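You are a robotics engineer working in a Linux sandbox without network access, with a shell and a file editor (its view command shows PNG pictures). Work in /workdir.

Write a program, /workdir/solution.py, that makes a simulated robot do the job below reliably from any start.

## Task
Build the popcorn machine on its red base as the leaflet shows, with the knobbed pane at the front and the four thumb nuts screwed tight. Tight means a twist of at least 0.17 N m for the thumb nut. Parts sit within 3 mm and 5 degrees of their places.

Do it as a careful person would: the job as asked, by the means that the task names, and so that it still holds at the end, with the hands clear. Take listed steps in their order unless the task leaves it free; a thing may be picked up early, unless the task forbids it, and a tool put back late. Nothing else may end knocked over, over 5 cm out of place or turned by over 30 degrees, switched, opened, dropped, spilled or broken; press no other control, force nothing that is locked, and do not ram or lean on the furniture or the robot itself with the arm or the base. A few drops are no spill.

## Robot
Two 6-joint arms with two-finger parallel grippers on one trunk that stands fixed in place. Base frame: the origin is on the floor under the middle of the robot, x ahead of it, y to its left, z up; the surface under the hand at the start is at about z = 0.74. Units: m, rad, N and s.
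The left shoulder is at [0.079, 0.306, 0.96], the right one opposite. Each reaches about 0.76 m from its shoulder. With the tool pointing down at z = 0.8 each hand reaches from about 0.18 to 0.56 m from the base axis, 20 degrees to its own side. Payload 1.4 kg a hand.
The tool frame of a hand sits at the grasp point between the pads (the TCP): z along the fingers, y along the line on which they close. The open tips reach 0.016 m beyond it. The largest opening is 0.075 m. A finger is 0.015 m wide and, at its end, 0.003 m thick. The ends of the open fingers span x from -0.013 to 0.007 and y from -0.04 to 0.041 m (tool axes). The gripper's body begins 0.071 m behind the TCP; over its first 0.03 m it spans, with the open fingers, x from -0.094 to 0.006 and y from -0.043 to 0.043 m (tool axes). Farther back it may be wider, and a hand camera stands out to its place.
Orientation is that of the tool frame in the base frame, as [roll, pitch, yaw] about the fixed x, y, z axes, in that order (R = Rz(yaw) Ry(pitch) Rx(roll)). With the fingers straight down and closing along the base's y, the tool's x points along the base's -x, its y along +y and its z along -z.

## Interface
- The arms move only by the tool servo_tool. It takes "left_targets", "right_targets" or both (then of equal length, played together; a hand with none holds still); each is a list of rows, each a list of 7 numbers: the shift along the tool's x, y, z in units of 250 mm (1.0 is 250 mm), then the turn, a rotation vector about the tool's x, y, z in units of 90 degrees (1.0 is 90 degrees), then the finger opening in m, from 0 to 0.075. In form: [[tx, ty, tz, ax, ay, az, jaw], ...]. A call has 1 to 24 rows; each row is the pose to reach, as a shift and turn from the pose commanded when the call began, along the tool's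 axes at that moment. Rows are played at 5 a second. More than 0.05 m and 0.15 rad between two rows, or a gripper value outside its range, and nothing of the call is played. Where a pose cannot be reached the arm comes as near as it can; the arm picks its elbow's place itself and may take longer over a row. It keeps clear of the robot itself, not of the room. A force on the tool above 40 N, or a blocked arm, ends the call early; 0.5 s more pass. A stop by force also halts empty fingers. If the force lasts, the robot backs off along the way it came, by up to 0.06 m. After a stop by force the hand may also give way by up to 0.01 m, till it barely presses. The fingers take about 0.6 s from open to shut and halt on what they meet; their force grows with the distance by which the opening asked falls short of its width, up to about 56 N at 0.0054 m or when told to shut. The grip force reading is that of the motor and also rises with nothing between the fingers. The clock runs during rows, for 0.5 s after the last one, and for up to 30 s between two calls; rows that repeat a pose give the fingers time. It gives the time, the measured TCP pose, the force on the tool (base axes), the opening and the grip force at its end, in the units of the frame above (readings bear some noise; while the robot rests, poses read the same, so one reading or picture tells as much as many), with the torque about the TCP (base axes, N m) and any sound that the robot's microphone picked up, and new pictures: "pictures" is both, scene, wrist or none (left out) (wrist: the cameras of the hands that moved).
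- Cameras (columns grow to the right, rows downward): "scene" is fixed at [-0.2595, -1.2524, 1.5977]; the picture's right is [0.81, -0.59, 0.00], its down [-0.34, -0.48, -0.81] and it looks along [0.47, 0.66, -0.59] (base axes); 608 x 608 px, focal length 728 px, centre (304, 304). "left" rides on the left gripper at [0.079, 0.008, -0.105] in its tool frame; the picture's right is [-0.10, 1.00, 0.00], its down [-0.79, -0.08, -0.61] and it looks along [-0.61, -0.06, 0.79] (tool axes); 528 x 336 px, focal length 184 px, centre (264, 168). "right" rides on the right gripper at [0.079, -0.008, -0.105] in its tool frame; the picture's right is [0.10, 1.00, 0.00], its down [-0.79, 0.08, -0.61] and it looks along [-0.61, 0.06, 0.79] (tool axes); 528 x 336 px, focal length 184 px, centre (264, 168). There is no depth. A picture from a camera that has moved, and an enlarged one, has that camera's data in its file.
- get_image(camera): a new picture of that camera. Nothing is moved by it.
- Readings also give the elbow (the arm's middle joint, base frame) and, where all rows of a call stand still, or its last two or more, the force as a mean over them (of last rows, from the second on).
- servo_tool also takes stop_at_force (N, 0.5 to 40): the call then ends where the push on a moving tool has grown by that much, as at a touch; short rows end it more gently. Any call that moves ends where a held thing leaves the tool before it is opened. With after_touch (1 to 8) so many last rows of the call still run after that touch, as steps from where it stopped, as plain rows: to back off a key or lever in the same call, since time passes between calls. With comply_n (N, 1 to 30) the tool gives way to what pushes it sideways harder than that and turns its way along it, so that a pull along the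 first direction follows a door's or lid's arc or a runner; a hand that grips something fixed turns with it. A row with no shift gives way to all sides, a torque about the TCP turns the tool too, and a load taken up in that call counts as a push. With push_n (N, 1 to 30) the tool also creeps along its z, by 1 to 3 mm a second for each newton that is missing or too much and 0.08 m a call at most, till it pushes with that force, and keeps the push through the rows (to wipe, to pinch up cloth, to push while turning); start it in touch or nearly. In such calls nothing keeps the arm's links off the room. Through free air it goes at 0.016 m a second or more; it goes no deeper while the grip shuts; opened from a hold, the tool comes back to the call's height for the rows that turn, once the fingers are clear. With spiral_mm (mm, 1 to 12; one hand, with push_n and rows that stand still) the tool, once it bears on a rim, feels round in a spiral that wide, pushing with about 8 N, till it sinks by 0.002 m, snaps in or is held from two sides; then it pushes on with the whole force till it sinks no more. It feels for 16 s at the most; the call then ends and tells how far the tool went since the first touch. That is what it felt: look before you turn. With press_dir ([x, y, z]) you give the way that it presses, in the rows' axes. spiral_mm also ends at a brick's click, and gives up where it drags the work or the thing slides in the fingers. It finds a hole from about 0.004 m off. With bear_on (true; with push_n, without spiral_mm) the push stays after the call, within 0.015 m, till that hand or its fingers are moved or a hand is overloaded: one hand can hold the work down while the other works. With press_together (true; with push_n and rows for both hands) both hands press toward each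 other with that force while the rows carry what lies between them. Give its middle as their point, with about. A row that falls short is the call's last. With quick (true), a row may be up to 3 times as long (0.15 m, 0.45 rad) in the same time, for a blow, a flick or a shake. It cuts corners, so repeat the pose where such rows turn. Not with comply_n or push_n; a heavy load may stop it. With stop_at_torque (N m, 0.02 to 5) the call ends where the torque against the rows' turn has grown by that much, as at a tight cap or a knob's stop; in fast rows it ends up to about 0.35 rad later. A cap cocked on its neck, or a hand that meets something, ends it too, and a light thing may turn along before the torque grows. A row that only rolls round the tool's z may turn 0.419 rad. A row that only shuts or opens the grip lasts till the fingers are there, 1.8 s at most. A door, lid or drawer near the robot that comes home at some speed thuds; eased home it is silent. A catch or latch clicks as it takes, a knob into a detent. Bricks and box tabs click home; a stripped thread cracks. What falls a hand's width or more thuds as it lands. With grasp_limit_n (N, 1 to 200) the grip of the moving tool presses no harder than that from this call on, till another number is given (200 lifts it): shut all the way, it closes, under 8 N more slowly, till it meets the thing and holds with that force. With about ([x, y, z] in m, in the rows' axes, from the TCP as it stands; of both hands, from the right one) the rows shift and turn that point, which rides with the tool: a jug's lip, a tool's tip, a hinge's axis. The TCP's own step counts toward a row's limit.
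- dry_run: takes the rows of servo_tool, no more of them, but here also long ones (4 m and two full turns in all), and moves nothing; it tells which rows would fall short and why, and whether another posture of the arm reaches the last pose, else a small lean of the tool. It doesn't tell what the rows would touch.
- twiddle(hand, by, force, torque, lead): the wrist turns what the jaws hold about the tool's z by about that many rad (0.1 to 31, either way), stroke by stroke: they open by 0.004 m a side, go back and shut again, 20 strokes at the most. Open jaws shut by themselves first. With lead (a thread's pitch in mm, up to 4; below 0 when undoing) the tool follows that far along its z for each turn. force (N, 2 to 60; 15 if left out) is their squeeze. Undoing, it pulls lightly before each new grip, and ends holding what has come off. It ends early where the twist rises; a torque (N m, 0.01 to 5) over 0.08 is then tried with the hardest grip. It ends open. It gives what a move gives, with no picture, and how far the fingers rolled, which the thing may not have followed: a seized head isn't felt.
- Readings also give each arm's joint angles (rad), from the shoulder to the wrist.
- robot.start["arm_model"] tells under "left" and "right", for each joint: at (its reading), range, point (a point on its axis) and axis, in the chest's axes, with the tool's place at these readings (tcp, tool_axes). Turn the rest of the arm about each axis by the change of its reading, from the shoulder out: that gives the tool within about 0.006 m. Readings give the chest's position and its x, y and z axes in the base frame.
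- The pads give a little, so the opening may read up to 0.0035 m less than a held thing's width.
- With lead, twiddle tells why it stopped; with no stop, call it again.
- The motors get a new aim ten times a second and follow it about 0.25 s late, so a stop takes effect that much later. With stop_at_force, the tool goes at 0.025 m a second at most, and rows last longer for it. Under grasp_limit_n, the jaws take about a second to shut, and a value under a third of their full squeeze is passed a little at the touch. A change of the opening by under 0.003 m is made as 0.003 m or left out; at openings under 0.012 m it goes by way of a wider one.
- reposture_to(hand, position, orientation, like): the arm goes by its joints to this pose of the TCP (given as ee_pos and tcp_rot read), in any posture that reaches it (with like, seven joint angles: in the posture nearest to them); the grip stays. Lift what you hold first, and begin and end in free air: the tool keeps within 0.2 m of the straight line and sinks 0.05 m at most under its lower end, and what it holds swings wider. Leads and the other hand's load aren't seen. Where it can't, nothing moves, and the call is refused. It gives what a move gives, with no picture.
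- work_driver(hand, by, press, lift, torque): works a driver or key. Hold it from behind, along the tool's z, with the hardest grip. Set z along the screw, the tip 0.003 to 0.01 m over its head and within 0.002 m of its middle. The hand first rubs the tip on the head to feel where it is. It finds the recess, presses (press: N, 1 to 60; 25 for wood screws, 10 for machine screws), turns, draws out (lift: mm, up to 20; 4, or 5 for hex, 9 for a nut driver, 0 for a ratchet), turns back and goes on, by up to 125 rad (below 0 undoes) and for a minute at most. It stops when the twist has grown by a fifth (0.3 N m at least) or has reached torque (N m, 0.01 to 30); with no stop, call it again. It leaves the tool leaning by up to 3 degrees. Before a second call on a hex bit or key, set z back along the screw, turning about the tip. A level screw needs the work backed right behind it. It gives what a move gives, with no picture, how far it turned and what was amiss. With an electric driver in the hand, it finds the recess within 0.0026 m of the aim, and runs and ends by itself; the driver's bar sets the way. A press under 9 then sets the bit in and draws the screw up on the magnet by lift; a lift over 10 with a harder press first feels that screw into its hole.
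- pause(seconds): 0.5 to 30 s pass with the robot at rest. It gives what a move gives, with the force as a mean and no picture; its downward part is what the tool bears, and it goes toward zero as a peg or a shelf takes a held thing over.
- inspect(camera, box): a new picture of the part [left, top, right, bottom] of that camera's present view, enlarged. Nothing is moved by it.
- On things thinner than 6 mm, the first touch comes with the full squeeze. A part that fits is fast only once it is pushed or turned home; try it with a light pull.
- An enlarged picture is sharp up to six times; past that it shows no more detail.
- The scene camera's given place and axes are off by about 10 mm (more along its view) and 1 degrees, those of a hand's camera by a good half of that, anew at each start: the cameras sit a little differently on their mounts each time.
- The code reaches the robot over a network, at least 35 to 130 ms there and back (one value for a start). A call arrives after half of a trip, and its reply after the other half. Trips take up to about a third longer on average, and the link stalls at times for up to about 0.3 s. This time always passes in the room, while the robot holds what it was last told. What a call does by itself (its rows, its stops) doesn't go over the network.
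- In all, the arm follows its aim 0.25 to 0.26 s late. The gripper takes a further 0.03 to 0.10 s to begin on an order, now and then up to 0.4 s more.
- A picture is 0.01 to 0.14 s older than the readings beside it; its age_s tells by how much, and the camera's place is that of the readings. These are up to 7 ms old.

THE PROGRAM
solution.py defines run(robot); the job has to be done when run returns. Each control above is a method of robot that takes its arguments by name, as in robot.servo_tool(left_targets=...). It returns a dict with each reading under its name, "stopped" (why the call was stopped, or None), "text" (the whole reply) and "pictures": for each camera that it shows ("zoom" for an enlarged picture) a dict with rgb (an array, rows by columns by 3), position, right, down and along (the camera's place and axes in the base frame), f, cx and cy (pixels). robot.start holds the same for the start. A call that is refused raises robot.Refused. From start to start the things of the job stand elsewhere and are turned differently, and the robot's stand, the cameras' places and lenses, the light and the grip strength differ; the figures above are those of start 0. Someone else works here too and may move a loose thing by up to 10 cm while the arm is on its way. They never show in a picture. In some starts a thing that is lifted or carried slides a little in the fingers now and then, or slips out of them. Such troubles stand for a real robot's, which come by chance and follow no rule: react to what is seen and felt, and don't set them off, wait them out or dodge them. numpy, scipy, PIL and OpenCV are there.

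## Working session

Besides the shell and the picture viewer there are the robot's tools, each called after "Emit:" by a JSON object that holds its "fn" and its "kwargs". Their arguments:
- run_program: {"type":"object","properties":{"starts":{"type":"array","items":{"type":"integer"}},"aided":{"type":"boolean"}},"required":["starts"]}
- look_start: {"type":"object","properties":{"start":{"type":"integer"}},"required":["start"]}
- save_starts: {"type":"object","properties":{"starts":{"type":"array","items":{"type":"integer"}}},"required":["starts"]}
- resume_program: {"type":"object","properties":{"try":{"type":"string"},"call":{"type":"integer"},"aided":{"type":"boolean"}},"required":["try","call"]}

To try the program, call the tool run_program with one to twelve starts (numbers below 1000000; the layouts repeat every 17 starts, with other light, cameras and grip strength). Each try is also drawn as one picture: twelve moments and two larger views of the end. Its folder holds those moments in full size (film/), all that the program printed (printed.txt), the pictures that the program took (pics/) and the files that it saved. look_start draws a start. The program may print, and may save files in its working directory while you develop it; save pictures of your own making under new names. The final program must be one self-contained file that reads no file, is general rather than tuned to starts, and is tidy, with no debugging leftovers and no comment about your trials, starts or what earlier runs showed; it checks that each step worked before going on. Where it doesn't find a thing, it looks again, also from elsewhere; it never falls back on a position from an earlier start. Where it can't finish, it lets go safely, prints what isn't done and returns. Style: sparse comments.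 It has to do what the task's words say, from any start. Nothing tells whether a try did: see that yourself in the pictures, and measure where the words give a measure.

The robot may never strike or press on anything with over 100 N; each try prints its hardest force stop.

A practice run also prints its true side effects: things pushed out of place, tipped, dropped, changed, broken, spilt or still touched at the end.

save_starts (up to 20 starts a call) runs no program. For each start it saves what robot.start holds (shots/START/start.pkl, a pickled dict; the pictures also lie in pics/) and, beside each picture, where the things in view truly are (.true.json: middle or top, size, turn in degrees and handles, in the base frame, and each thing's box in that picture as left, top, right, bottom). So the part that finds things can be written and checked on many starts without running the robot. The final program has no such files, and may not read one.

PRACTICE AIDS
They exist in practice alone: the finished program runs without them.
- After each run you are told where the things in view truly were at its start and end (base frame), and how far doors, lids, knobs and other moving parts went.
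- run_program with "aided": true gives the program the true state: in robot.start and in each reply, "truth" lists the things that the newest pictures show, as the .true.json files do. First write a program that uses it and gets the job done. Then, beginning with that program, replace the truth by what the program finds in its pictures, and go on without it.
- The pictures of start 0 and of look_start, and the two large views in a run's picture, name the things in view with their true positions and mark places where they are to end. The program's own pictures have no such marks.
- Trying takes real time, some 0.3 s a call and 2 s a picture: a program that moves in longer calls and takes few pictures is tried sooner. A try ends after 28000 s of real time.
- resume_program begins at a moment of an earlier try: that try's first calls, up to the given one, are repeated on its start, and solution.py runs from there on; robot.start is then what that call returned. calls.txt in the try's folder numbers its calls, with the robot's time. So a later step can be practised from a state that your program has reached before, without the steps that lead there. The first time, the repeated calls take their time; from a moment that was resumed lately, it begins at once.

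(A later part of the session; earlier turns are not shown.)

```bash
cd /workdir && cat src/78_assembly* src/40_arm*
```

```text
# ---------------------------------------------------------------- fitting the parts

SLACK = spread_of(0.15, 1.5)
PLACED = spread_of(3, 30)
WOBBLE = {'post': spread_of(0.3, 7.5), 'roof': spread_of((1.2, 1.2, 0.4), (3, 3, 10)), 'stud': spread_of((2, 2, 1), 3)}


def circling(count, turns):
    angles = np.arange(count) * 2 * PI * turns / count
    return np.c_[np.cos(angles), np.sin(angles), 0 * angles] * np.minimum(1, np.arange(count)[::-1, None] / 3)


class Fitting(Moving):
    """Fits the part in the right hand; poses and forces are in the base's frame, points in the part's."""

    def where(self):
        return inv(self.base.pose()) @ self.right.held.pose()

    def tool_for(self, T):
        return self.base.pose() @ T @ inv(self.right.held.local)

    def bear(self, poses, force=0 * Z, at=0 * Z):
        if not self.right.steer(self.tool_for(poses), force @ self.base.pose()[:3, :3].T, apply(self.right.held.local, at)):
            raise Trouble('the right arm was stopped')

    def lean(self, point):
        """How far the mates stand from their goals near this point."""
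        shifts, weights = [0 * Z], [1]
        for mate in [mate for mate in self.mates if mate.name == self.mates[-1].name]:
            near = apply(inv(mate.goal), point).clip(mate.shape.hull.min(0), mate.shape.hull.max(0))
            shifts.append(apply(mate.local, near) - apply(mate.goal, near))
            weights.append((norm(apply(mate.goal, near) - point) + 0.01) ** -4)
        return np.average(shifts, 0, weights) * (1, 1, 0)

    def sight(self, thing, at=0 * Z):
        """Measure the base, a part and its mates with both cameras; the left camera's own error is worked out with them."""
        bodies, focus = [self.base, thing, *self.mates], apply(thing.pose(), at)
        level = upright((*self.base.pose()[:2, 3], self.table + BASE_TOP), yaw_of(self.base.pose()))
        priors, spreads = zip((level, STEADY), in_hand(thing) if self.right.held is thing else (thing.pose(), PLACED),
                              *((level @ (mate.goal if mate.name == 'post' else mate.local), WOBBLE[mate.name]) for mate in self.mates))
        total = np.linalg.inv(block_diag(*spreads, 2 * STEADY))
        pulls, maps, shown = np.zeros(len(total)), np.eye(len(total)).reshape(len(bodies) + 1, 6, -1), set()
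        for k in range(2, len(bodies)):
            maps[k, :, :6] = lever(priors[k][:3, 3] - level[:3, 3])
        watched = bodies[any(mate.name == 'roof' for mate in self.mates):]
        for arm in (self.right, self.left):
            pictures = [arm.close_up(np.concatenate([body.points(0.008) for body in watched])), arm.close_up(around(focus, 0.025))]
            for k in (0, *range(2, len(bodies)), 1):
                body, prior = bodies[k], priors[k]
                if body not in watched or self.blind(arm, body):
                    continue
                depends = maps[k] + lever(prior[:3, 3] - focus) @ maps[-1] * (arm is self.left)
                gain = np.linalg.solve(total, depends.T).T
                expected, spread = nudge(prior, gain @ pulls), spreads[k] / (6 if body in shown else 2) + gain @ depends.T
                # The roof hides most of the base, and seen from the side it mirrors the light.
                framed = body is self.base and thing.name == 'roof'
                found = self.match(self.views(frame_shape() if framed else body.shape, pictures, body, *self.mates * framed), expected, spread,
                                   slips(thing) if body is self.right.held and body not in shown else (),
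                                   plain=0.55 if body.name == 'roof' and body.fitted else 1)
                if found and (body is thing or abs(found[0] - expected)[2, 3] < (0.012 if arm is self.left else 0.008)):
                    T, _, information, pull = found
                    damped = depends.T @ np.linalg.inv(2 * np.eye(6) + information @ SLACK)
                    total += damped @ information @ depends
                    pulls += damped @ (pull + information @ diff(T, prior))
                    shown.add(body)
        if shown <= {thing} or thing not in shown:
            raise Lost(self.base if shown <= {thing} else thing)
        steps = maps @ np.linalg.solve(total, pulls)
        log('   sight', *(diff(nudge(prior, step), body.pose()) * 1000 for body, prior, step in zip(bodies[:2], priors, steps)), steps[-1] * 1000)
        for body, prior, step in zip(bodies, priors, steps):
            body.put(nudge(prior, step), body.carrier)
        log('   leans', [self.lean(apply(mate.goal, mate.shape.hull[:, 2].max() * Z))[:2] * 1000 for mate in self.mates])

    def hover(self, wanted, at=0 * Z, tolerance=0.002):
        """Bring the held part to a pose, by sight; gives that pose as shifted with the mates."""
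        thing = self.right.held
        target = pose(self.lean(apply(wanted, at))) @ wanted
        for _ in range(4):
            self.right.reach(self.tool_for(target), 0.004, 0.008)
            self.sight(thing, at)
            if not thing.shape.period:
                respin = spun(yaw_of(inv(self.where()) @ wanted))
                thing.local, thing.grip = thing.local @ respin, inv(respin) @ thing.grip
            target = pose(self.lean(apply(wanted, at))) @ wanted
            miss = diff(self.where() @ pose(at), target @ pose(at))
            log('hover', miss * 1000)
            miss = norm(miss * (1, 1, 0.5, 0.05, 0.05, 0.05))
            if miss < tolerance:
                break
        if miss > 2 * tolerance:
            raise Trouble('the %s could not be held over its place' % thing.name)
        return target

    def review(self):
        """Forget what failed attempts have made of the machine's pose, and look at the whole base again."""
        self.base.put(self.base.standing(self.base.pose(), self.table))
        for mate in self.mates:
            mate.local = mate.goal
        self.view(self.left, self.base, self.base.points()[::6], 0.26)
        self.look(self.left, self.base, NUDGED)

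    def approach(self, rim, depth):
        """Hold the part over its seat, with the left camera watching its foot."""
        arm, thing = self.right, self.right.held
        wary = thing.kind.passable or self.doubt > 0.3
        if self.doubt > 0.3:
            self.review()
        self.rest(self.left)
        height = next((h for h in (0.055, 0.04) if wary and np.isfinite(self.awkwardness(up(h) @ rim))), 0.025)
        self.travel(arm, arm.joints(self.tool_for(up(height) @ rim))[0])
        watched = apply(self.base.pose() @ up(0.003) @ rim, thing.foot())
        tools = self.tool_for(up(np.array([0, -depth / 2, -depth])) @ rim)
        self.view(self.left, thing, watched, 0.2, unit(watched.mean(0) - (arm.pose() @ arm.mount)[:3, 3]),
                  arm.joints(np.r_[tools, tools[2:] @ up(-0.035)])[0])
        if wary:
            self.sight(thing)
        self.check_hold(arm)
        self.hover(up(0.015) @ rim, tolerance=0.005)

    def awkwardness(self, T):
        tools = self.tool_for(T)[None, None]
        return (self.effort(self.right, tools) + self.crowding(self.right, tools, self.right.gap, [self.right.held]))[0]

    def tuck(self, rim, attempt):
        """Start a square foot in its socket: lean it, dip the low corner in, slide that home and straighten up."""
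        side = self.right.held.grip[:3, 1]
        corners = [0.01 * (i * np.cross(side, Z) + j * side) for i, j in CORNERS]
        leanings = [rim @ about(corner, np.cross(Z, unit(corner)) * 0.14) for corner in corners]
        (usable,) = cheapest(np.array([self.awkwardness(T) for T in leanings]) + 0.3 * (CORNERS[:, 0] < 0), 3)
        if not len(usable):
            raise Trouble('there is no room to lean the post')
        corner, leaning = corners[usable[attempt % len(usable)]], leanings[usable[attempt % len(usable)]]
        toward = rim[:3, :3] @ unit(corner)
        short = pose(-0.004 * toward) @ leaning
        self.hover(up(0.003) @ short, corner)
        self.bear(between(up(0.003) @ short, up(-0.002) @ short, 6), np.linspace(0, -1.5, 6)[:, None] * Z, corner)
        log('  landed', (apply(self.where(), corner) - apply(rim, corner)) * 1000, toward, self.right.force())
        self.bear(between(up(-0.002) @ short, up(-0.003) @ leaning, 8), np.linspace(0.2, 1.5, 8)[:, None] * toward - 1.5 * Z, corner)
        log('  slid', (apply(self.where(), corner) - apply(rim, corner)) * 1000)
        twist = spun(0.025 * circling(16, 4)[:, 0])
        self.bear(between(up(-0.003) @ leaning, up(-0.006) @ rim, 16) @ twist, np.linspace(1.2, 0.3, 16)[:, None] * toward - 2 * Z, corner)
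        log('  straight', diff(self.where(), rim) * 1000)
        return norm(diff(self.where(), rim)[:2]) < 0.004

    def catch(self, T, corner, way, bias=0 * Z):
        """Lower a corner into its groove; if it lands beside it, push it across till it drops in."""
        spot, along, stray = apply(T, corner), np.cross(way, Z), 0.0
        self.bear(between(self.where(), up(-0.004) @ T, 6), np.linspace(0, 1, 6)[:, None] * bias, corner)
        if (apply(self.where(), corner) - spot) @ way > 0.003:
            way = -way
        for push in np.arange(0, 3.1, 0.3):
            moved = apply(self.where(), corner) - spot
            log('  catch', round(push, 1), round(moved @ way * 1000, 1), moved * 1000, self.right.force())
            if moved[2] < -0.0035 or moved @ way > 0.008:
                return abs(moved @ way) < 0.008
            stray = np.clip(stray + 0.6 * moved @ along, -0.003, 0.003)
            aim = (moved @ way + 0.001) * way - stray * along + (min(moved[2], 0.001) - 0.003) * Z
            self.bear([pose(aim) @ T] * 2, bias + push * way - 1.2 * Z, corner)
        return False

    def lodge(self, T, corner, along, across):
        """Press a pane's end against its post and work it from side to side; True if it has gone home in the groove."""
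        sway = circling(18, 2)[:, 1:2] * across
        self.bear(pose(0.0035 * sway + 0.002 * along) @ between(self.where(), T, 18), 0.5 * along + 0.4 * sway, corner)
        moved = apply(self.where(), corner) - apply(T, corner)
        log('  lodged', round(moved @ along * 1000, 1), round(moved @ across * 1000, 1), round(moved[2] * 1000, 1))
        return moved @ along > -0.0005 and abs(moved @ across) < 0.006

    def slot(self, rim, attempt):
        """Start a plate in its grooves: first the end under the hand, with the other lifted clear of its stud, then that."""
        plate, way = self.right.held, (-1) ** attempt
        half = plate.shape.hull[:, 0].max()
        rigid, side = plate.name == 'sign', np.sign(plate.grip[0, 3] - 0.02 * plate.grip[0, 2])
        end, tilt = min(itertools.product((1, -1), (0.12,) if rigid else (0.2, 0.16)),
                        key=lambda lean: self.awkwardness(rim @ about(lean[0] * half * X, lean[0] * lean[1] * Y)) - 0.4 * lean[0] * side - 9 * lean[1])
        first, along, across, inset = end * half * X, end * rim[:3, 0], way * rim[:3, 1], 0.002 if rigid else 0.0008
        short, dip = MM * np.array((5, (5, 3, 2.5, 4)[attempt]) if rigid else ((1.5, 4.5, 0.8, 6.5)[attempt], 8))
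        start = pose(0.003 * Z - inset * across - short * along) @ rim @ about(first, tilt * end * Y)
        log('  slot', end, tilt, way)
        if not self.catch(up(-0.003) @ self.hover(start, first), first, across):
            return False
        raised = about(first, 0.0015 / half * end * Y)
        dipped = rim @ about(-first, dip / (2 * half) * end * Y) @ about(first, inset / (2 * half) * way * end * Z) @ raised
        if not rigid and not self.lodge(dipped, first, along, across):
            return False
        over = self.hover(pose((0.0017 if rigid else 0.0007) * along) @ dipped, -first, 0.003 if rigid else 0.002)
        log('  second', (apply(self.where(), -first) - apply(over, -first)) * 1000, (apply(self.where(), first) - apply(rim, first)) * 1000, along, across)
        return self.catch(over @ inv(raised), -first, across, 0.8 * rigid * along)

    def above(self, T):
        """How far the highest corner of the held part still is above where it would be at T."""
        hull = self.right.held.shape.hull
        return (apply(self.where(), hull) - apply(T, hull))[:, 2].max()

    def settle(self, T, deep):
        """Land the held part at T and circle ever wider, bearing lightly, till all of it has dropped this deep."""
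        self.bear(between(self.where(), up(-deep - 0.0015) @ T, 5))
        for radius in (3, 4, 5, 6, 7):
            log('  settle', radius, round(-self.above(T) * 1000, 1), diff(self.where(), T) * 1000, self.right.force())
            if self.above(T) < -deep:
                break
            T = pose((self.where() - T)[:3, 3] * (0.3, 0.3, 0)) @ T
            rounds = radius * MM * circling(16, 1.75) + (min(self.above(T), 0) - 0.0003 * radius) * Z
            self.bear(pose(rounds) @ T @ spun(0.015 * circling(16, 4)[:, 0]), -2 * Z)
        return self.above(T) < -deep

    def sink(self, goal, sway):
        """Lower the held part to its goal by stages, circling where it sticks; True once it is there."""
        stalls = 0
        for _ in range(16):
            strength, low = min(0.3 + 0.35 * stalls, 1), max(self.above(goal) - (0.015 if stalls else 0.03), 0)
            heights = np.r_[np.linspace(self.where()[2, 3] - goal[2, 3], low, 6)[1:], [low] * 8 * bool(stalls or not low)]
            rounds = circling(len(heights), len(heights) / 6)
            self.bear(up(heights) @ goal @ spun(0.02 * strength * rounds[:, 0]), rounds * sway * strength - (2 + 2 * strength) * Z)
            log('  sunk', stalls, diff(self.where(), goal) * 1000)
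            if stalls > (self.right.held.name == 'pan') and self.where()[2, 3] - goal[2, 3] < (0.0038 if self.mates else 0.002):
                foot = self.right.held.foot()
                return norm((apply(self.where(), foot) - apply(goal, foot))[:, :2], axis=1).max() < 0.008
            stalls = stalls + 1 if not low or self.above(goal) > low + 0.006 else 0
            if stalls == 4:
                break
        return False
# ---------------------------------------------------------------- one arm

OPEN = 0.075
STIFFNESS = np.array([80, 80, 80, 10, 10, 10])
DEADBAND = np.array([5.5, 12, 7.5, 6, 6, 7.5]) * 1e-3
GIVE = np.array([0, 0.8, 1.1, 4, 3.5, 0]) * 1e-3
BEND = np.array([0.08, 0.07, 0.09, 0.04, 0.035, 0.03])
SAG = np.array([10, 45, 35, 80, 80, 50]) * 1e-3
LASH = np.array([1.9, 0, 0, 0, 0, 1.1]) * 1e-3
ARM_BALLS = [(1, (0, 0, z), 0.05) for z in (0, .07, .14, .2, .264)]
ARM_BALLS += [(2, (-.06, 0, z), 0.04) for z in (0, .06, .12, .18, .245)] + [(3, (0, 0, .074), 0.048)]


class Arm:
    """Moves one arm by its joints and keeps the difference between read and true angles."""

    def __init__(self, robot, name):
        self.robot, self.name, self.side = robot, name, 1 if name == 'left' else -1
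        self.aim, self.bias = None, np.zeros(3)
        self.read(robot.start)
        self.given_mount = inv(self.read_pose) @ self.camera_of(robot.start['pictures'][name])
        self.mount, self.offset, self.give, self.shift = self.given_mount, np.zeros(6), GIVE, np.zeros(3)
        self.aim, self.first, self.in_step = self.q, self.q, False
        self.sag = np.zeros(6)
        self.jaw, self.held, self.grey = OPEN, None, np.full(3, 95.0)

    @staticmethod
    def camera_of(data):
        return pose(data['position'], Rotation.from_matrix(np.c_[data['right'], data['down'], data['along']]).as_matrix())

    def read(self, reply):
        angles = Rotation.from_euler('xyz', reply[self.name + '_tcp_rot'])
        self.read_pose = pose(reply[self.name + '_ee_pos'], angles.as_matrix())
        self.take(pose(self.bias) @ self.read_pose)
        self.gap, self.load, self.torque = (reply[self.name + key] for key in ('_finger_gap', '_ft_force', '_ft_torque'))

    def take(self, T):
        self.q = inverse(T, self.side)[0]
        if self.aim is not None:
            lag = self.aim - self.q
            self.q -= LASH * np.tanh(lag / 0.002) + BEND * (lag - lag.clip(-DEADBAND, DEADBAND))

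    def error(self, q):
        return self.offset + self.give * weight_torque(q, self.side)

    def pose(self, q=None):
        q = self.q if q is None else q
        return pose(self.shift) @ forward(q + self.error(q), self.side)

    def balls(self, q, jaw):
        """Centres and radii of spheres that fill the arm; the hand's come first."""
        F, hand = frames(q + self.error(q), self.side), hand_balls(jaw, self.side)
        links = np.stack([apply(F[link], at) for link, at, _ in ARM_BALLS], -2)
        return np.concatenate([apply(F[6], hand[:, :3]), links], -2) + self.shift, np.r_[hand[:, 3], [r for _, _, r in ARM_BALLS]]

    def joints(self, T):
        """The readings at which the tool truly has these poses, and the room left to the limits."""
        q, room = inverse(pose(-self.shift) @ T, self.side)
        q = q - self.error(q)
        return q, np.minimum(room, np.minimum(q - LOW, HIGH - q).min(-1))

    def photo(self, box=None):
        if box is None:
            data = self.robot.get_image(camera=self.name)['pictures'][self.name]
        else:
            data = self.robot.inspect(camera=self.name, box=[float(v) for v in box])['pictures']['zoom']
        T = self.camera_of(data) @ inv(self.given_mount)
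        self.bias = (T - self.read_pose)[:3, 3].clip(-0.002, 0.002)
        self.take(T)
        return Picture(data, self)

    def pixels(self, points, q=None):
        """Where points lie in the camera's whole view, and how far ahead of it."""
        lens = self.robot.start['pictures'][self.name]
        local = apply(inv(self.pose(q) @ self.mount), points)
        return lens['f'] * local[..., :2] / np.maximum(local[..., 2:], MM) + (lens['cx'], lens['cy']), local[..., 2]

    def view_size(self):
        return np.array(self.robot.start['pictures'][self.name]['rgb'].shape[1::-1])

    def close_up(self, points, most=5.0):
        size = self.view_size()
        pixels = self.pixels(points)[0].clip(0, size)
        low, high = pixels.min(0), pixels.max(0)
        span = size * np.clip(((high - low + 16) / size).max(), 1 / most, 1)
        corner = ((low + high - span) / 2).clip(0, size - span)
        return self.photo([*corner, *(corner + span)])

    def resync(self):
        """Give the arm an absolute aim: its rows are relative to the last one, and stray over long moves and stops."""
        q = self.aim.clip(LOW + 0.02, HIGH - 0.02)
        T, s = forward(q, self.side), -self.side
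        like = [s * q[0], q[1], 0, q[2], q[3], s * q[4] + PI / 2, s * q[5]]
        try:
            reply = self.robot.reposture_to(hand=self.name, position=T[:3, 3].tolist(), like=[float(a) for a in like],
                                            orientation=Rotation.from_matrix(T[:3, :3]).as_euler('xyz').tolist())
        except self.robot.Refused:
            return
        self.aim, self.in_step = q, not reply['stopped']
        self.read(reply)

    def rows_between(self, first, last):
        T = forward(np.linspace(first, last, 7), self.side)
        steps = diff(T[1:], T[:-1])
        return 6 * max(norm(steps[:, :3], axis=1).max() / 0.047, norm(steps[:, 3:], axis=1).max() / 0.142)

    def send(self, aims, jaw=None, **options):
        """Play joint aims, a row each; long steps are split. False if the arm did not get through."""
        self.jaw = self.jaw if jaw is None else float(np.clip(jaw, 0, OPEN))
        if not self.in_step:
            self.resync()
        rows = [self.aim]
        for aim in np.clip(aims, LOW + 0.005, HIGH - 0.005):
            rows += list(np.linspace(rows[-1], aim, 2 + int(self.rows_between(rows[-1], aim)))[1:])
        for first in range(1, len(rows), 24):
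            batch = np.array(rows[first:first + 24])
            steps = diff(inv(forward(self.aim, self.side)) @ forward(batch, self.side), np.eye(4))
            table = np.c_[steps[:, :3] / 0.25, steps[:, 3:] / (PI / 2), [self.jaw] * len(batch)]
            reply = self.robot.servo_tool(**{self.name + '_targets': table.tolist()}, **options)
            self.aim = batch[-1]
            self.read(reply)
            through = not reply['stopped'] and not any(key.startswith(self.name + ' hand') for key in reply)
            if not through:
                self.aim, self.in_step = self.q + self.sag, False
            if self.held and self.gap < self.held.kind.least:
                thing, self.held, self.sag = self.held, None, 0 * self.sag
                thing.put(thing.pose())
                thing.dropped = True
                raise Lost(thing)
            if not through:
                return False
        return True

    def glide(self, path, speed=1.0):
        """Follow joint waypoints, easing into and out of each leg."""
        rows, start = [], self.aim
        for goal in np.asarray(path) + self.sag:
            pace = np.r_[0.4, np.ones(int(1.09 * self.rows_between(start, goal) / speed)), 0.4]
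            rows += list(start + (np.cumsum(pace) / pace.sum())[:, None] * (goal - start))
            start = goal
        through, self.in_step = self.send(rows + rows[-1:]), False
        return through

    def levers(self, q, at):
        """Joint torques for a unit force along each axis, at a point that rides with the tool."""
        J = jacobian(q, self.side)
        return J[..., :3] + np.cross(J[..., 3:], (forward(q, self.side)[..., :3, :3] @ at)[..., None, :])

    def steer(self, poses, force=0 * Z, at=0 * Z, **options):
        """Follow tool poses, a row each, leading each joint through its friction and bearing on with the force."""
        path, way, mark, aims = self.joints(np.reshape(poses, (-1, 4, 4)))[0], np.zeros(6), self.q, []
        for q, push in zip(path, np.broadcast_to(force, (len(path), 3))):
            moved = abs(q - mark) > 0.001
            way, mark = np.where(moved, np.sign(q - mark), way), np.where(moved, q, mark)
            aims.append(q + self.sag + way * DEADBAND + self.levers(q, at) @ push / STIFFNESS)
        return self.send(aims, **options)

    def line(self, goal, step=0.012, **options):
        far = diff(goal, self.pose())
        return self.steer(between(self.pose(), goal, 2 + int(max(norm(far[:3]), norm(far[3:]) * 0.2) / step)), **options)

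    def reach(self, goal, tolerance=0.002, step=0.012):
        """Go straight to a pose in free air, learning how much the arm sags."""
        sag = self.sag
        for attempt, worst in enumerate((1, 0.018, 0.01, 0.007)):
            if not self.line(goal, step) or norm(diff(goal, self.pose())[:3]) > worst:
                break
            miss = self.joints(goal)[0] - self.q
            self.sag = (self.sag + miss ** 3 / (miss ** 2 + 0.005 ** 2)).clip(-SAG, SAG)
            if norm(diff(goal, self.pose()) * (1, 1, 1, 0.2, 0.2, 0.2)) < tolerance + 0.004 * (attempt > 1):
                return
        if norm(diff(goal, self.pose()) * (1, 1, 1, 0.2, 0.2, 0.2)) > tolerance + 0.004:
            log('  HELD', diff(goal, self.pose()) * 1000, self.sag * 1000, (self.aim - self.q) * 1000, attempt)
            self.sag = sag
            raise Trouble('the %s arm is held back' % self.name)

    def force(self, at=0 * Z):
        """The force that the tool exerts, from how far the soft joints are held back."""
        weight = 1 / (DEADBAND * STIFFNESS)
        return np.linalg.lstsq(self.levers(self.q, at) * weight[:, None], (self.aim - self.q - self.sag) / DEADBAND, rcond=None)[0]

    def grip(self, jaw, rows=4, **options):
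        return self.send([self.aim] * rows, jaw, **options)
```

```bash
cd /workdir && cat src/76_moving*
```

```text
# ---------------------------------------------------------------- bringing things within reach

TRAIL = 0.19
TUMBLERS = {'heater': 13, 'stirrer': 26, 'nut': 9, 'cup': 37}  # parts that can be righted, and how high they are pinched for it


def ball_gap(first, second):
    return (cdist(first[0], second[0]) - first[1][:, None] - second[1]).min()


@functools.cache
def hand_gaps(kind):
    """Least distance between the hands, for each pair of a left and a right grip on the same thing."""
    left, right = hand_balls(kind.opening, 1), hand_balls(kind.opening, -1)
    theirs = apply(kind.grips, right[:, :3]).reshape(-1, 3)
    return np.array([((cdist(mine, theirs) - left[:, 3:]).min(0).reshape(-1, len(right)) - right[:, 3]).min(1)
                     for mine in apply(kind.grips, left[:, :3])])


class Moving(Handling):
    """Chooses grips, passes parts from hand to hand and draws heavy things nearer."""

    drags = 0

    def brushed(self):
        """Loose things that the fingers may push aside to get at a fallen part, once gentler ways have failed."""
        return [nut for nut in self.named('nut') if not nut.fitted and self.doubt > 0.3]

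    def take_costs(self, arm, thing, wanted=0.0):
        """For each grip, the cost of taking the thing from where it is."""
        kind = thing.kind
        if isinstance(thing.carrier, Arm):
            apart = norm(diff(kind.grips, inv(thing.local)) * (1, 1, 1, 0.1, 0.1, 0.1), axis=1)
            return np.where((apart == apart.min()) & (arm is thing.carrier), 0, np.inf)
        runs = taking(thing.pose(), kind.grips)
        costs = self.effort(arm, runs) + kind.costs + self.random.uniform(0, self.doubt, len(runs))
        usable = np.isfinite(costs + wanted)
        costs[usable] += self.crowding(arm, runs[usable, :3], kind.opening, [thing] * (thing is self.base) + self.brushed() * int(thing.lies()))
        return costs

    def give_costs(self, thing, goals, depth, wanted=0.0):
        """For each grip, the cost of fitting the thing with the right hand, and the best of the goals."""
        kind = thing.kind
        runs = giving(self.base.pose() @ goals[:, None], kind.grips, depth)
        rough = self.effort(self.right, runs) + kind.costs
        costs = np.full(rough.shape, np.inf)
        best = cheapest(rough + wanted, 600)
        for k in set(best[0]):
            mine = best[1][best[0] == k]
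            ghost, jaw = Thing(thing.name, thing.shape, goals[k], self.base), kind.width + 0.01
            costs[k, mine] = rough[k, mine] + np.maximum(self.crowding(self.right, runs[k, mine, :2], jaw, [thing]),
                                                         self.crowding(self.right, runs[k, mine, 2:], jaw, [thing], [ghost]))
        return costs.min(0), goals[costs.argmin(0)]

    def fetch(self, thing, goals, depth, dislike=0.0):
        """Get the thing into the right hand, held so that it can be fitted; gives the goal to use."""
        kind, right = thing.kind, self.right
        if thing.lies() and thing.name in TUMBLERS:
            self.turn_over(thing)
            raise Lost(thing, 'had toppled')
        for relays in range(3):
            take = self.take_costs(right, thing)
            give, goal = self.give_costs(thing, goals, depth, take + dislike)
            give = give + dislike
            cost, grips, meetings = (take + give).min(), [(take + give).argmin()], []
            log('direct', thing.name, cost.round(2))
            if cost > 1.6 + relays + self.doubt + 9 * (thing.carrier is self.base):
                ideal, ideal_goal = self.give_costs(thing, goals, depth, dislike)
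                ideal = ideal + dislike
                plan = self.plan_passes(thing, take, ideal) if kind.passable else self.plan_relay(thing, ideal)
                if not plan and thing.lies() and kind.falls:
                    plan = self.plan_relay(thing, np.where((kind.costs > 1) & (kind.grips[:, 2, 2] < -0.45), 0, np.inf), rest=kind.falls[0])
                if plan and plan[0] < cost + 0.6:
                    if not kind.passable:
                        self.relay(thing, *plan[1:])
                        continue
                    (cost, grips, meetings), goal = plan, ideal_goal
            if not np.isfinite(cost):
                break
            lift = depth + 0.02 if thing.carrier is self.base else LIFT
            self.pick(self.left if len(meetings) == 1 else right, thing, kind.grips[grips[0]], lift)
            for grip, meeting in zip(grips[1:], meetings):
                self.hand_over(thing, meeting, kind.grips[grip])
            return goal[grips[-1]]
        raise Lost(thing, 'could not be brought within reach')

    def plan_passes(self, thing, take_right, give):
        """Cost, grips and meeting poses for getting a thing to the right hand by way of the left."""
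        kind, arms = thing.kind, (self.left, self.right)
        x, y, z, yaw, roll = grid((0.33, 0.42), (-0.02, 0.07), (0.23, 0.3), degrees(0, 340, 20), (-PI / 2, 0, PI / 2))
        meetings = pose(np.c_[x, y, self.table + z], turn(2, yaw) @ turn(0, roll)) @ up(-kind.level / 2)
        points = apply(meetings, thing.shape.hull)
        meetings = meetings[np.min([other.distance(points).min(1) for other in self.things if other is not thing], 0) > 0.035]
        left, right = (np.float32(self.effort(arm, taking(meetings[:, None], kind.grips)[..., (0, 2), :, :])) for arm in arms)
        gaps, take_left, checked = hand_gaps(kind), self.take_costs(self.left, thing), {}
        pairs = np.array([(column[:, None] + right).min(0) for column in left.T]) + kind.costs[:, None]
        pairs = 0.5 * pairs + np.where(gaps > 0.01, (0.006 + 0.02 * self.doubt) / gaps.clip(0.001), np.inf)

        def meet(i, j):
            for m in cheapest(left[:, i] + right[:, j], 25)[0]:
                angles = [arm.joints(run[:3])[0] for arm, run in zip(arms, taking(meetings[m], kind.grips[[i, j]]))]
                balls = [[arm.balls(q, kind.opening) for q in run] for arm, run in zip(arms, angles)]
                if (min(ball_gap(balls[0][a], balls[1][b]) for a, b in ((2, 2), (2, 1), (1, 2), (2, 0), (0, 2))) > 0.01
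                        and min(self.clearance(arm, q, kind.opening, [thing], partner=False).min() for arm, q in zip(arms, angles)) > 0.025):
                    return meetings[m]
            pairs[i, j] = np.inf

        for _ in range(60):
            second_hand = (pairs + take_right).min(1) + 0.5
            total = np.minimum(take_left, second_hand)[:, None] + pairs + give
            i, j = np.unravel_index(total.argmin(), total.shape)
            if not np.isfinite(total[i, j]):
                break
            steps = [(i, (pairs[i] + take_right).argmin())] * int(second_hand[i] < take_left[i]) + [(i, j)]
            checked.update({pair: meet(*pair) for pair in steps if pair not in checked})
            if all(checked[pair] is not None for pair in steps):
                log('pass', total[i, j].round(2), [(round(gaps[p] * 1000), checked[p][:3, 3] * 1000, kind.grips[p[0]][:3, 3] * 1000, kind.grips[p[0]][:3, 2], kind.grips[p[1]][:3, 3] * 1000, kind.grips[p[1]][:3, 2]) for p in steps])
                return total[i, j], [pair[1] for pair in steps[:-1]] + [i, j], [checked[pair] for pair in steps]
        return None

    def hand_over(self, thing, meeting, grip):
        giver = thing.carrier
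        taker = self.other(giver)
        self.travel(giver, giver.joints(meeting @ inv(thing.local))[0])
        giver.reach(meeting @ inv(thing.local), 0.005)
        self.grasp(taker, thing, grip)
        self.let_go(giver)
        self.rest(giver)

    def free_places(self, thing, radius, keep_off=()):
        """Places on the table, near the right arm, with room for a thing; and the room to spare."""
        draw, side = self.random.uniform, max(self.table_side - radius / 2, -0.7)
        points = np.c_[draw(self.table_edge + radius + 0.01, 0.62, 6000), draw(side, 0.15, 6000), [self.table + 0.01] * 6000]
        room = np.min([other.distance(points) for other in (*self.things, *keep_off) if other is not thing], 0) - radius
        (free,) = cheapest(np.where(room > 0.014, draw(size=6000), np.inf), 1500)
        return points[free] - 0.01 * Z, room[free]

    def turn_over(self, thing):
        """Pinch a toppled part across its axis, tip it toward upright as far as the hand can, and let it settle."""
        kind, T, draw, plans = thing.kind, thing.pose(), self.random, []
        pinch = apply(T, (9 if T[2, 2] < -0.9 else TUMBLERS[thing.name]) * MM * Z)
        takes = tool(pinch, *grid(degrees(0, 355, 5), np.radians((-28, -20, -10, 0, 10, 20, 35, 40, 44)))) @ up(-0.0115)
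        grips = inv(thing.local)[None] if isinstance(thing.carrier, Arm) else inv(T) @ takes[abs(takes[:, :3, 1] @ T[:3, 2]) < 0.1 + 0.2 * self.doubt]
        places, room = self.free_places(thing, 0.02)
        for arm in [thing.carrier] if isinstance(thing.carrier, Arm) else (self.right, self.left):
            runs = taking(T, grips)
            take = np.zeros(1) if arm.held is thing else self.effort(arm, runs)
            usable = np.isfinite(take) & (arm.held is not thing)
            take[usable] += 0.1 * self.crowding(arm, runs[usable, :3], kind.opening, self.brushed())
            k = draw.choice(np.argsort(take)[:max(np.isfinite(take).sum(), 1)], 20000)
            at = draw.integers(len(places), size=len(k))
            ends = tool(places[at], draw.uniform(-PI, PI, len(k)), draw.choice((-0.66, -0.6, -0.4, 0.1, 0.6, 0.76, 0.82), len(k)))
            ends = ends @ inv(grips[k])
            ends = up(self.table + 0.004 - apply(ends, thing.shape.hull)[..., 2].min(1)) @ ends
            tilt = np.arccos(ends[:, 2, 2].clip(-1, 1))
            # What will not stand up at one go is laid down so that the next pinch can come from its top.
            again = self.effort(self.right, tool(places[at] + 0.03 * Z, np.arctan2(-ends[:, 1, 2], -ends[:, 0, 2]), 0.75)[:, None])
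            costs = 9 * tilt.clip(0.45, 0.8) + np.where(tilt > 0.8, 2 + 2 * again + 9 * (tilt - 2.1).clip(0), 0)
            costs += take[k] + 0.07 / room[at] + self.effort(arm, taking(ends, grips[k])[:, ::2])
            plans += [(costs[j] + 0.1 * self.crowding(arm, taking(ends[j], grips[k[j]])[None], kind.opening, [thing])[0], arm, grips[k[j]], ends[j])
                      for j in cheapest(costs, 150)[0]]
        cost, *plan = min(plans, key=lambda plan: plan[0], default=[np.inf])
        if cost == np.inf:
            raise Lost(thing, 'cannot be pinched as it lies')
        log('turn over', plan[0].name, round(cost, 2), *np.degrees(np.arccos([T[2, 2], plan[2][2, 2], -(T @ plan[1])[2, 2], -(plan[2] @ plan[1])[2, 2]])).round(), plan[2][:3, 3] * 1000)
        self.relay(thing, *plan)
        thing.dropped = True

    def plan_relay(self, thing, give, keep_off=(), rest=np.eye(4)):
        """Cost, arm, grip and free place for setting a thing down where the right hand can take it well."""
        kind, draw, plans = thing.kind, self.random.uniform, []
        places, room = self.free_places(thing, norm(apply(rest, thing.shape.hull)[:, :2], axis=1).max(), keep_off)
        spots = upright(places, draw(-PI, PI, len(places))) @ rest
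        (seconds,) = cheapest(give + draw(0, 0.15, len(give)), 24)
        onward = (self.effort(self.right, taking(spots[:, None], kind.grips[seconds])[..., 2:, :, :]) + give[seconds]).min(1, initial=np.inf)
        spots, rough = spots[np.isfinite(onward)], (onward + 0.01 / room.clip(0, 0.05))[np.isfinite(onward)]
        for arm in (self.right, self.left):
            take = self.take_costs(arm, thing)
            (firsts,) = cheapest(take + draw(0, 0.15, len(take)), 16)
            runs = taking(spots[:, None], kind.grips[firsts])
            costs = self.effort(arm, runs[..., ::2, :, :]) + take[firsts] + rough[:, None]
            for s, k in zip(*cheapest(costs, 60)):
                plans.append((costs[s, k] + self.crowding(arm, runs[s, k:k + 1], kind.opening, [thing])[0], arm, kind.grips[firsts[k]], spots[s]))
        for cost, arm, grip, spot in sorted(plans, key=lambda plan: plan[0])[:30]:
            runs, ghost = taking(spot, kind.grips[seconds]), Thing(thing.name, thing.shape, spot)
            if np.isfinite(cost + (self.effort(self.right, runs) + self.crowding(self.right, runs[:, :3], kind.opening, [thing], [ghost, *keep_off])).min()):
                log('relay', thing.name, arm.name, cost.round(2), spot[:3, 3] * 1000, grip[:3, 3] * 1000, grip[:3, 2])
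                return cost, arm, grip, spot
        return None

    def relay(self, thing, arm, grip, spot):
        self.pick(arm, thing, grip)
        self.set_down(arm, spot)

    def keep_in_reach(self, thing, goal, depth):
        """Move a part early if the frame, once it stands, would bar the way to it."""
        kind, frame = thing.kind, Thing('frame', Shape().block(184, 154, 0, 150), np.eye(4), self.base)
        runs = taking(thing.pose(), kind.grips)
        if min((self.effort(arm, runs) + self.crowding(arm, runs, kind.opening, [thing], [frame])).min() for arm in (self.left, self.right)) > 0.5:
            ways = [*self.lane()[::2], *(pane.pose()[:2, 3] for pane in self.things if pane.kind and pane.kind.passable)]
            ways = [Thing('way', Shape().drum(160, 0, 160, 11), pose((*at, self.table))) for at in ways]
            plan = self.plan_relay(thing, self.give_costs(thing, turned(goal, thing.shape.period), depth)[0], [frame, *ways])
            if plan:
                self.relay(thing, *plan[1:])

    def misplacement(self, T):
        """How far a pose of the base is from those at which the right arm can do all the work; under 1 will do."""
        offset = T[..., :2, 3] - shoulder(-1)[:2]
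        askew = abs(wrap(yaw_of(T) - np.arctan2(offset[..., 1], offset[..., 0])))
        lane = norm(T[..., None, :2, 3] - self.lane(), axis=-1).min(-1, initial=1)
        return np.max([abs(abs(askew - PI / 2) - PI / 4) / 0.2, 0.75 * (askew < PI / 2), abs(norm(offset, axis=-1) - 0.345) / 0.05,
                       (self.table_edge + 0.115 - T[..., 0, 3]) / 0.045, (0.21 - lane) / 0.04], 0)

    def lane(self):
        """Places that the right arm has to pass to take panes that the left cannot reach."""
        points = np.zeros((0, 2))
        for thing in self.things:
            if thing.kind and thing.kind.passable and thing.carrier is None:
                runs = taking(thing.pose(), thing.kind.grips)
                if self.effort(self.left, runs).min() > 1:
                    wrist = apply(runs[self.effort(self.right, runs).argmin(), 0], -TIP)
                    points = np.r_[points, np.linspace(shoulder(-1), wrist, 20)[:, :2]]
        return points

    def plan_drag(self, count=4000, steps=24):
        """A grip on the base, and the poses through which it trails behind the hand."""
        base, arm, draw = self.base, self.right, self.random.uniform
        riders = [thing for thing in self.things if thing is base or thing.carrier is base]
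        take = self.take_costs(arm, base)
        if not np.isfinite(take).any():
            raise Trouble('the base is out of reach')
        chosen = self.random.choice(cheapest(take, 12)[0], count)
        grips = base.kind.grips[chosen]
        hitch = grips[:, :3, 3] * (1, 1, 0)
        length, swing = draw(0.03, 0.45, count), np.linspace(draw(-1.7, 1.7, count), draw(-1.7, 1.7, count), steps).T
        yaw = yaw_of(base.pose()) + np.c_[0 * length, np.cumsum(np.sin(swing), 1) * length[:, None] / steps / TRAIL]
        way = yaw[:, :-1] + np.arctan2(hitch[:, 1], hitch[:, 0])[:, None] + swing
        walked = np.cumsum(np.dstack([np.cos(way), np.sin(way), 0 * way]), 1) * length[:, None, None] / steps
        hand = apply(base.pose(), hitch)[:, None] + np.concatenate([0 * walked[:, :1], walked], 1)
        paths = upright(hand, yaw) @ pose(-hitch)[:, None]
        costs = 1.5 * self.misplacement(paths[:, -1]).clip(0.25) + length + 0.2 * (swing ** 2).mean(1) + 0.5 * take[chosen]
        (best,) = cheapest(costs, 150)
        paths, grips, costs = paths[best], grips[best], costs[best]
        costs += 0.5 * self.effort(arm, paths[:, ::3] @ grips[:, None]) + 20 * (self.table_edge + 0.07 - paths[..., 0, 3].min(1)).clip(0)
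        loose = [thing for thing in self.things if thing.name in ('nut', 'cup', 'stirrer', 'lid') and thing not in riders]
        gaps = {thing: self.footprint_gap(paths, thing) for thing in self.things if thing not in riders}
        for thing, gap in gaps.items():
            touch = min(0.004, self.footprint_gap(paths[:1, :1], thing)[0] - 0.001)
            costs += 0.25 * (gap < 0.025) if thing in loose else (0.025 - gap).clip(0) * 30 + 3 * (gap < touch)
        (best,) = cheapest(costs, 25)
        runs = paths[best, ::4] @ grips[best, None]
        lead = pose(0.05 * unit((runs[:, -1] - runs[:, -2])[:, :3, 3])) @ runs[:, -1]
        costs = costs[best] + 0.5 * self.crowding(arm, runs, 0.008, riders + loose)
        costs += np.minimum(self.crowding(arm, lead[:, None], 0.008, self.things), 0.6)
        if not np.isfinite(costs).any():
            raise Trouble('no way was found to draw the base nearer')
        k = best[costs.argmin()]
        log('drag plan', costs.min().round(2), paths[k, -1][:3, 3] * 1000, self.misplacement(paths[k, -1]), [(t.name, (g[k] * 1000).round()) for t, g in gaps.items() if g[k] < 0.03])
        return grips[k], paths[k], [thing for thing in loose if gaps[thing][k] < 0.025]

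    def footprint_gap(self, paths, thing):
        """For each path of the base, how near it comes to the thing, seen from above."""
        points = np.unique((thing.points()[::6, :2] / 0.004).round(), axis=0) * 0.004
        local = abs(apply(inv(paths[:, ::2]), np.c_[points, 0 * points[:, 0]])[..., :2]) - (0.098, 0.089)
        return (norm(local.clip(0), axis=-1) + local.max(-1).clip(None, 0)).min((1, 2))

    def drag(self, grip, path):
        """Pinch the wall of a socket, take part of the weight and draw the base along."""
        arm, base, at = self.right, self.base, 0.012 * Z
        self.grasp(arm, base, grip)
        tools = up(0.002) @ path @ inv(path[0]) @ arm.pose()
        along = np.r_[0, np.cumsum(norm(np.diff(tools[:, :3, 3], axis=0), axis=1))]
        pull, done = np.zeros(3), 0
        for stroke in range(int(along[-1] / 0.015) + 8):
            done += norm(tools[done:done + 12, :2, 3] - arm.pose()[:2, 3], axis=1).argmin()
            twist = diff(arm.pose(), tools[done])[5]
            log('drag', done, pull, (diff(arm.pose(), tools[done]) * 1000), arm.gap)
            if along[-1] - along[done] < 0.004 or abs(twist) > 0.2 or arm.gap < 0.004:
                break
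            pull = arm.force(at) * (1, 1, 0)
            pull = pull * min(1, 17 / (norm(pull) + 1e-6)) + Z * min(4 + 3 * stroke, 9)
            ahead = np.searchsorted(along, along[done] + 0.022).clip(0, len(along) - 1)
            if not arm.steer(between(tools[done], tools[ahead], 5), pull, at):
                break
        arm.steer([arm.pose()] * 4, pull * np.linspace(0.75, 0, 4)[:, None], at)
        T = base.pose()
        self.let_go(arm)
        base.put(upright((*T[:2, 3], path[0, 2, 3]), yaw_of(T)))

    def bring_base(self):
        while self.misplacement(self.base.pose()) > 1 + 0.04 * self.drags:
            if self.drags > 15:
                raise Trouble('the base could not be drawn nearer')
            self.drags += 1
            grip, path, in_the_way = self.plan_drag()
            for thing in in_the_way:
                plan = self.plan_relay(thing, thing.kind.costs, [Thing('way', Shape().block(230, 210, -50, 0), T) for T in path[::4]])
                if plan:
                    self.relay(thing, *plan[1:])
            self.drag(grip, path)
            self.view(self.right, self.base, self.base.points(), 0.26)
            if not self.look(self.right, self.base, 4 * NUDGED):
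                raise Lost(self.base)
            log('base', self.base.pose()[:3, 3] * 1000, self.misplacement(self.base.pose()), diff(self.base.pose(), path[-1]) * 1000)
```

```bash
cd /workdir && ls runs/046_start131; head -c 3000 runs/046_start131/printed.txt; sed -n 1,200p runs/046_start131/calls.txt | cut -c1-220 | tail -n 110; cat dev/n.py dev/p.py
```

```text
calls.txt
film
film.png
pics
printed.txt
solution.py
Setback: the right arm is held back
Setback: the right arm is held back
Setback: the pan is not where it was
Setback: the pan is not where it was
Setback: the pan is not where it was
Setback: the pan is not where it was
Setback: the pan is not where it was
Setback: the pan is not where it was
Setback: the pan is not where it was
Setback: the pan is not where it was
Setback: the pan is not where it was
Setback: the pan is not where it was
Stopped: the pan is not where it was
Setback: the right arm was stopped on its way
Setback: the right arm was stopped on its way
Not done: sign, knobbed pane, narrow pane, narrow pane, wide pane, post, post, post, post, roof, pan, lid, pot, heater, cup, stirrer, nut, nut, nut, nut
91 102.2 s reposture_to
92 105.2 s servo_tool
93 105.3 s inspect
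94 106.1 s reposture_to
95 108.7 s servo_tool
96 108.8 s inspect
97 109.6 s reposture_to
98 111.4 s servo_tool
99 111.5 s inspect
100 112.3 s reposture_to
101 114.1 s servo_tool
102 114.2 s inspect
103 115.0 s reposture_to
104 117.0 s servo_tool
105 117.0 s inspect
106 117.8 s reposture_to
107 121.0 s servo_tool
108 121.1 s inspect
109 121.9 s reposture_to
110 124.3 s servo_tool
111 124.4 s inspect
112 125.2 s reposture_to
113 126.8 s servo_tool
114 126.9 s inspect
115 127.7 s reposture_to
116 129.9 s servo_tool
117 130.0 s inspect
118 130.8 s reposture_to
119 135.8 s servo_tool
120 135.9 s inspect
121 136.7 s reposture_to
122 139.9 s servo_tool
123 170.7 s reposture_to
124 173.3 s servo_tool
125 174.1 s reposture_to
126 175.1 s servo_tool
127 175.2 s inspect
128 176.4 s servo_tool
129 178.0 s servo_tool
130 178.1 s inspect
131 179.9 s servo_tool
132 181.9 s servo_tool
133 183.5 s servo_tool
134 184.5 s servo_tool
135 184.6 s inspect
136 186.8 s servo_tool
137 186.9 s inspect
138 187.9 s reposture_to
139 189.5 s servo_tool
140 191.1 s servo_tool
141 192.5 s servo_tool
142 194.3 s servo_tool
143 195.7 s servo_tool
144 196.5 s reposture_to
145 197.5 s servo_tool
146 197.6 s inspect
147 199.2 s servo_tool
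148 200.3 s servo_tool
149 201.8 s servo_tool
150 201.9 s inspect
151 203.7 s servo_tool
152 204.7 s servo_tool
153 206.7 s servo_tool
154 208.3 s servo_tool
155 209.3 s servo_tool
156 209.4 s inspect
157 215.2 s servo_tool
158 216.0 s servo_tool
159 217.6 s reposture_to
160 222.9 s servo_tool
161 224.1 s servo_tool
162 224.2 s inspect
163 225.2 s reposture_to
164 226.4 s servo_tool
165 227.6 s servo_tool
166 227.7 s inspect
167 227.8 s inspect
168 228.9 s inspect
169 229.0 s inspect
170 231.2 s servo_tool
171 232.2 s servo_tool
172 232.2 s inspect
173 232.3 s inspect
174 234.1 s inspect
175 234.2 s inspect
176 238.7 s servo_tool
177 239.8 s servo_tool
178 239.9 s inspect
179 240.0 s inspect
180 240.7 s inspect
181 240.8 s inspect
182 242.8 s servo_tool
183 243.8 s servo_tool
184 243.9 s inspect
185 244.0 s inspect
186 244.8 s inspect
187 245.0 s inspect
188 247.1 s servo_tool
189 248.1 s servo_tool
190 249.0 s servo_tool
191 249.1 s inspect
192 249.2 s inspect
193 249.8 s inspect
194 249.9 s inspect
195 252.7 s servo_tool
196 254.3 s servo_tool
197 257.5 s servo_tool
198 260.7 s servo_tool
199 263.9 s servo_tool
200 266.5 s servo_tool
# picture numbers vs. call numbers: python dev/n.py RUN t0 t1
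import sys,glob,os
run,a,b=sys.argv[1],float(sys.argv[2]),float(sys.argv[3])
calls=[l.split() for l in open('/workdir/runs/%s/calls.txt'%run) if 'inspect' in l]
fs=sorted(int(os.path.basename(f).split('_')[0]) for f in glob.glob('/workdir/runs/%s/pics/*_zoom.json'%run))
print(len(calls),len(fs),' '.join('%d:%s'%(k,c[1]) for k,c in zip(fs,calls) if a<=float(c[1])<=b))
# montage of a run's pictures: python dev/p.py RUN from to [step] [cols]
import sys,glob,cv2,numpy as np,os
run,a,b=sys.argv[1],int(sys.argv[2]),int(sys.argv[3]);step=int(sys.argv[4]) if len(sys.argv)>4 else 1;cols=int(sys.argv[5]) if len(sys.argv)>5 else 4
t={int(l.split()[0]):l.split()[1] for l in open('/workdir/runs/%s/calls.txt'%run)}
fs=sorted((int(os.path.basename(f).split('_')[0]),f) for f in glob.glob('/workdir/runs/%s/pics/*.png'%run))
fs=[x for x in fs if a<=x[0]<=b][::step];W=1560//cols;H=W*336//528;ims=[]
for k,f in fs:
    im=cv2.resize(cv2.imread(f),(W,H),interpolation=cv2.INTER_AREA);cv2.putText(im,'%d %ss'%(k,t.get(k-1,'')),(3,16),0,.55,(0,255,255),2);ims.append(im)
ims+=[0*ims[0]]*(-len(ims)%cols)
cv2.imwrite('/workdir/tmp/x.png',np.vstack([np.hstack(ims[i:i+cols]) for i in range(0,len(ims),cols)]));print(len(fs))
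```

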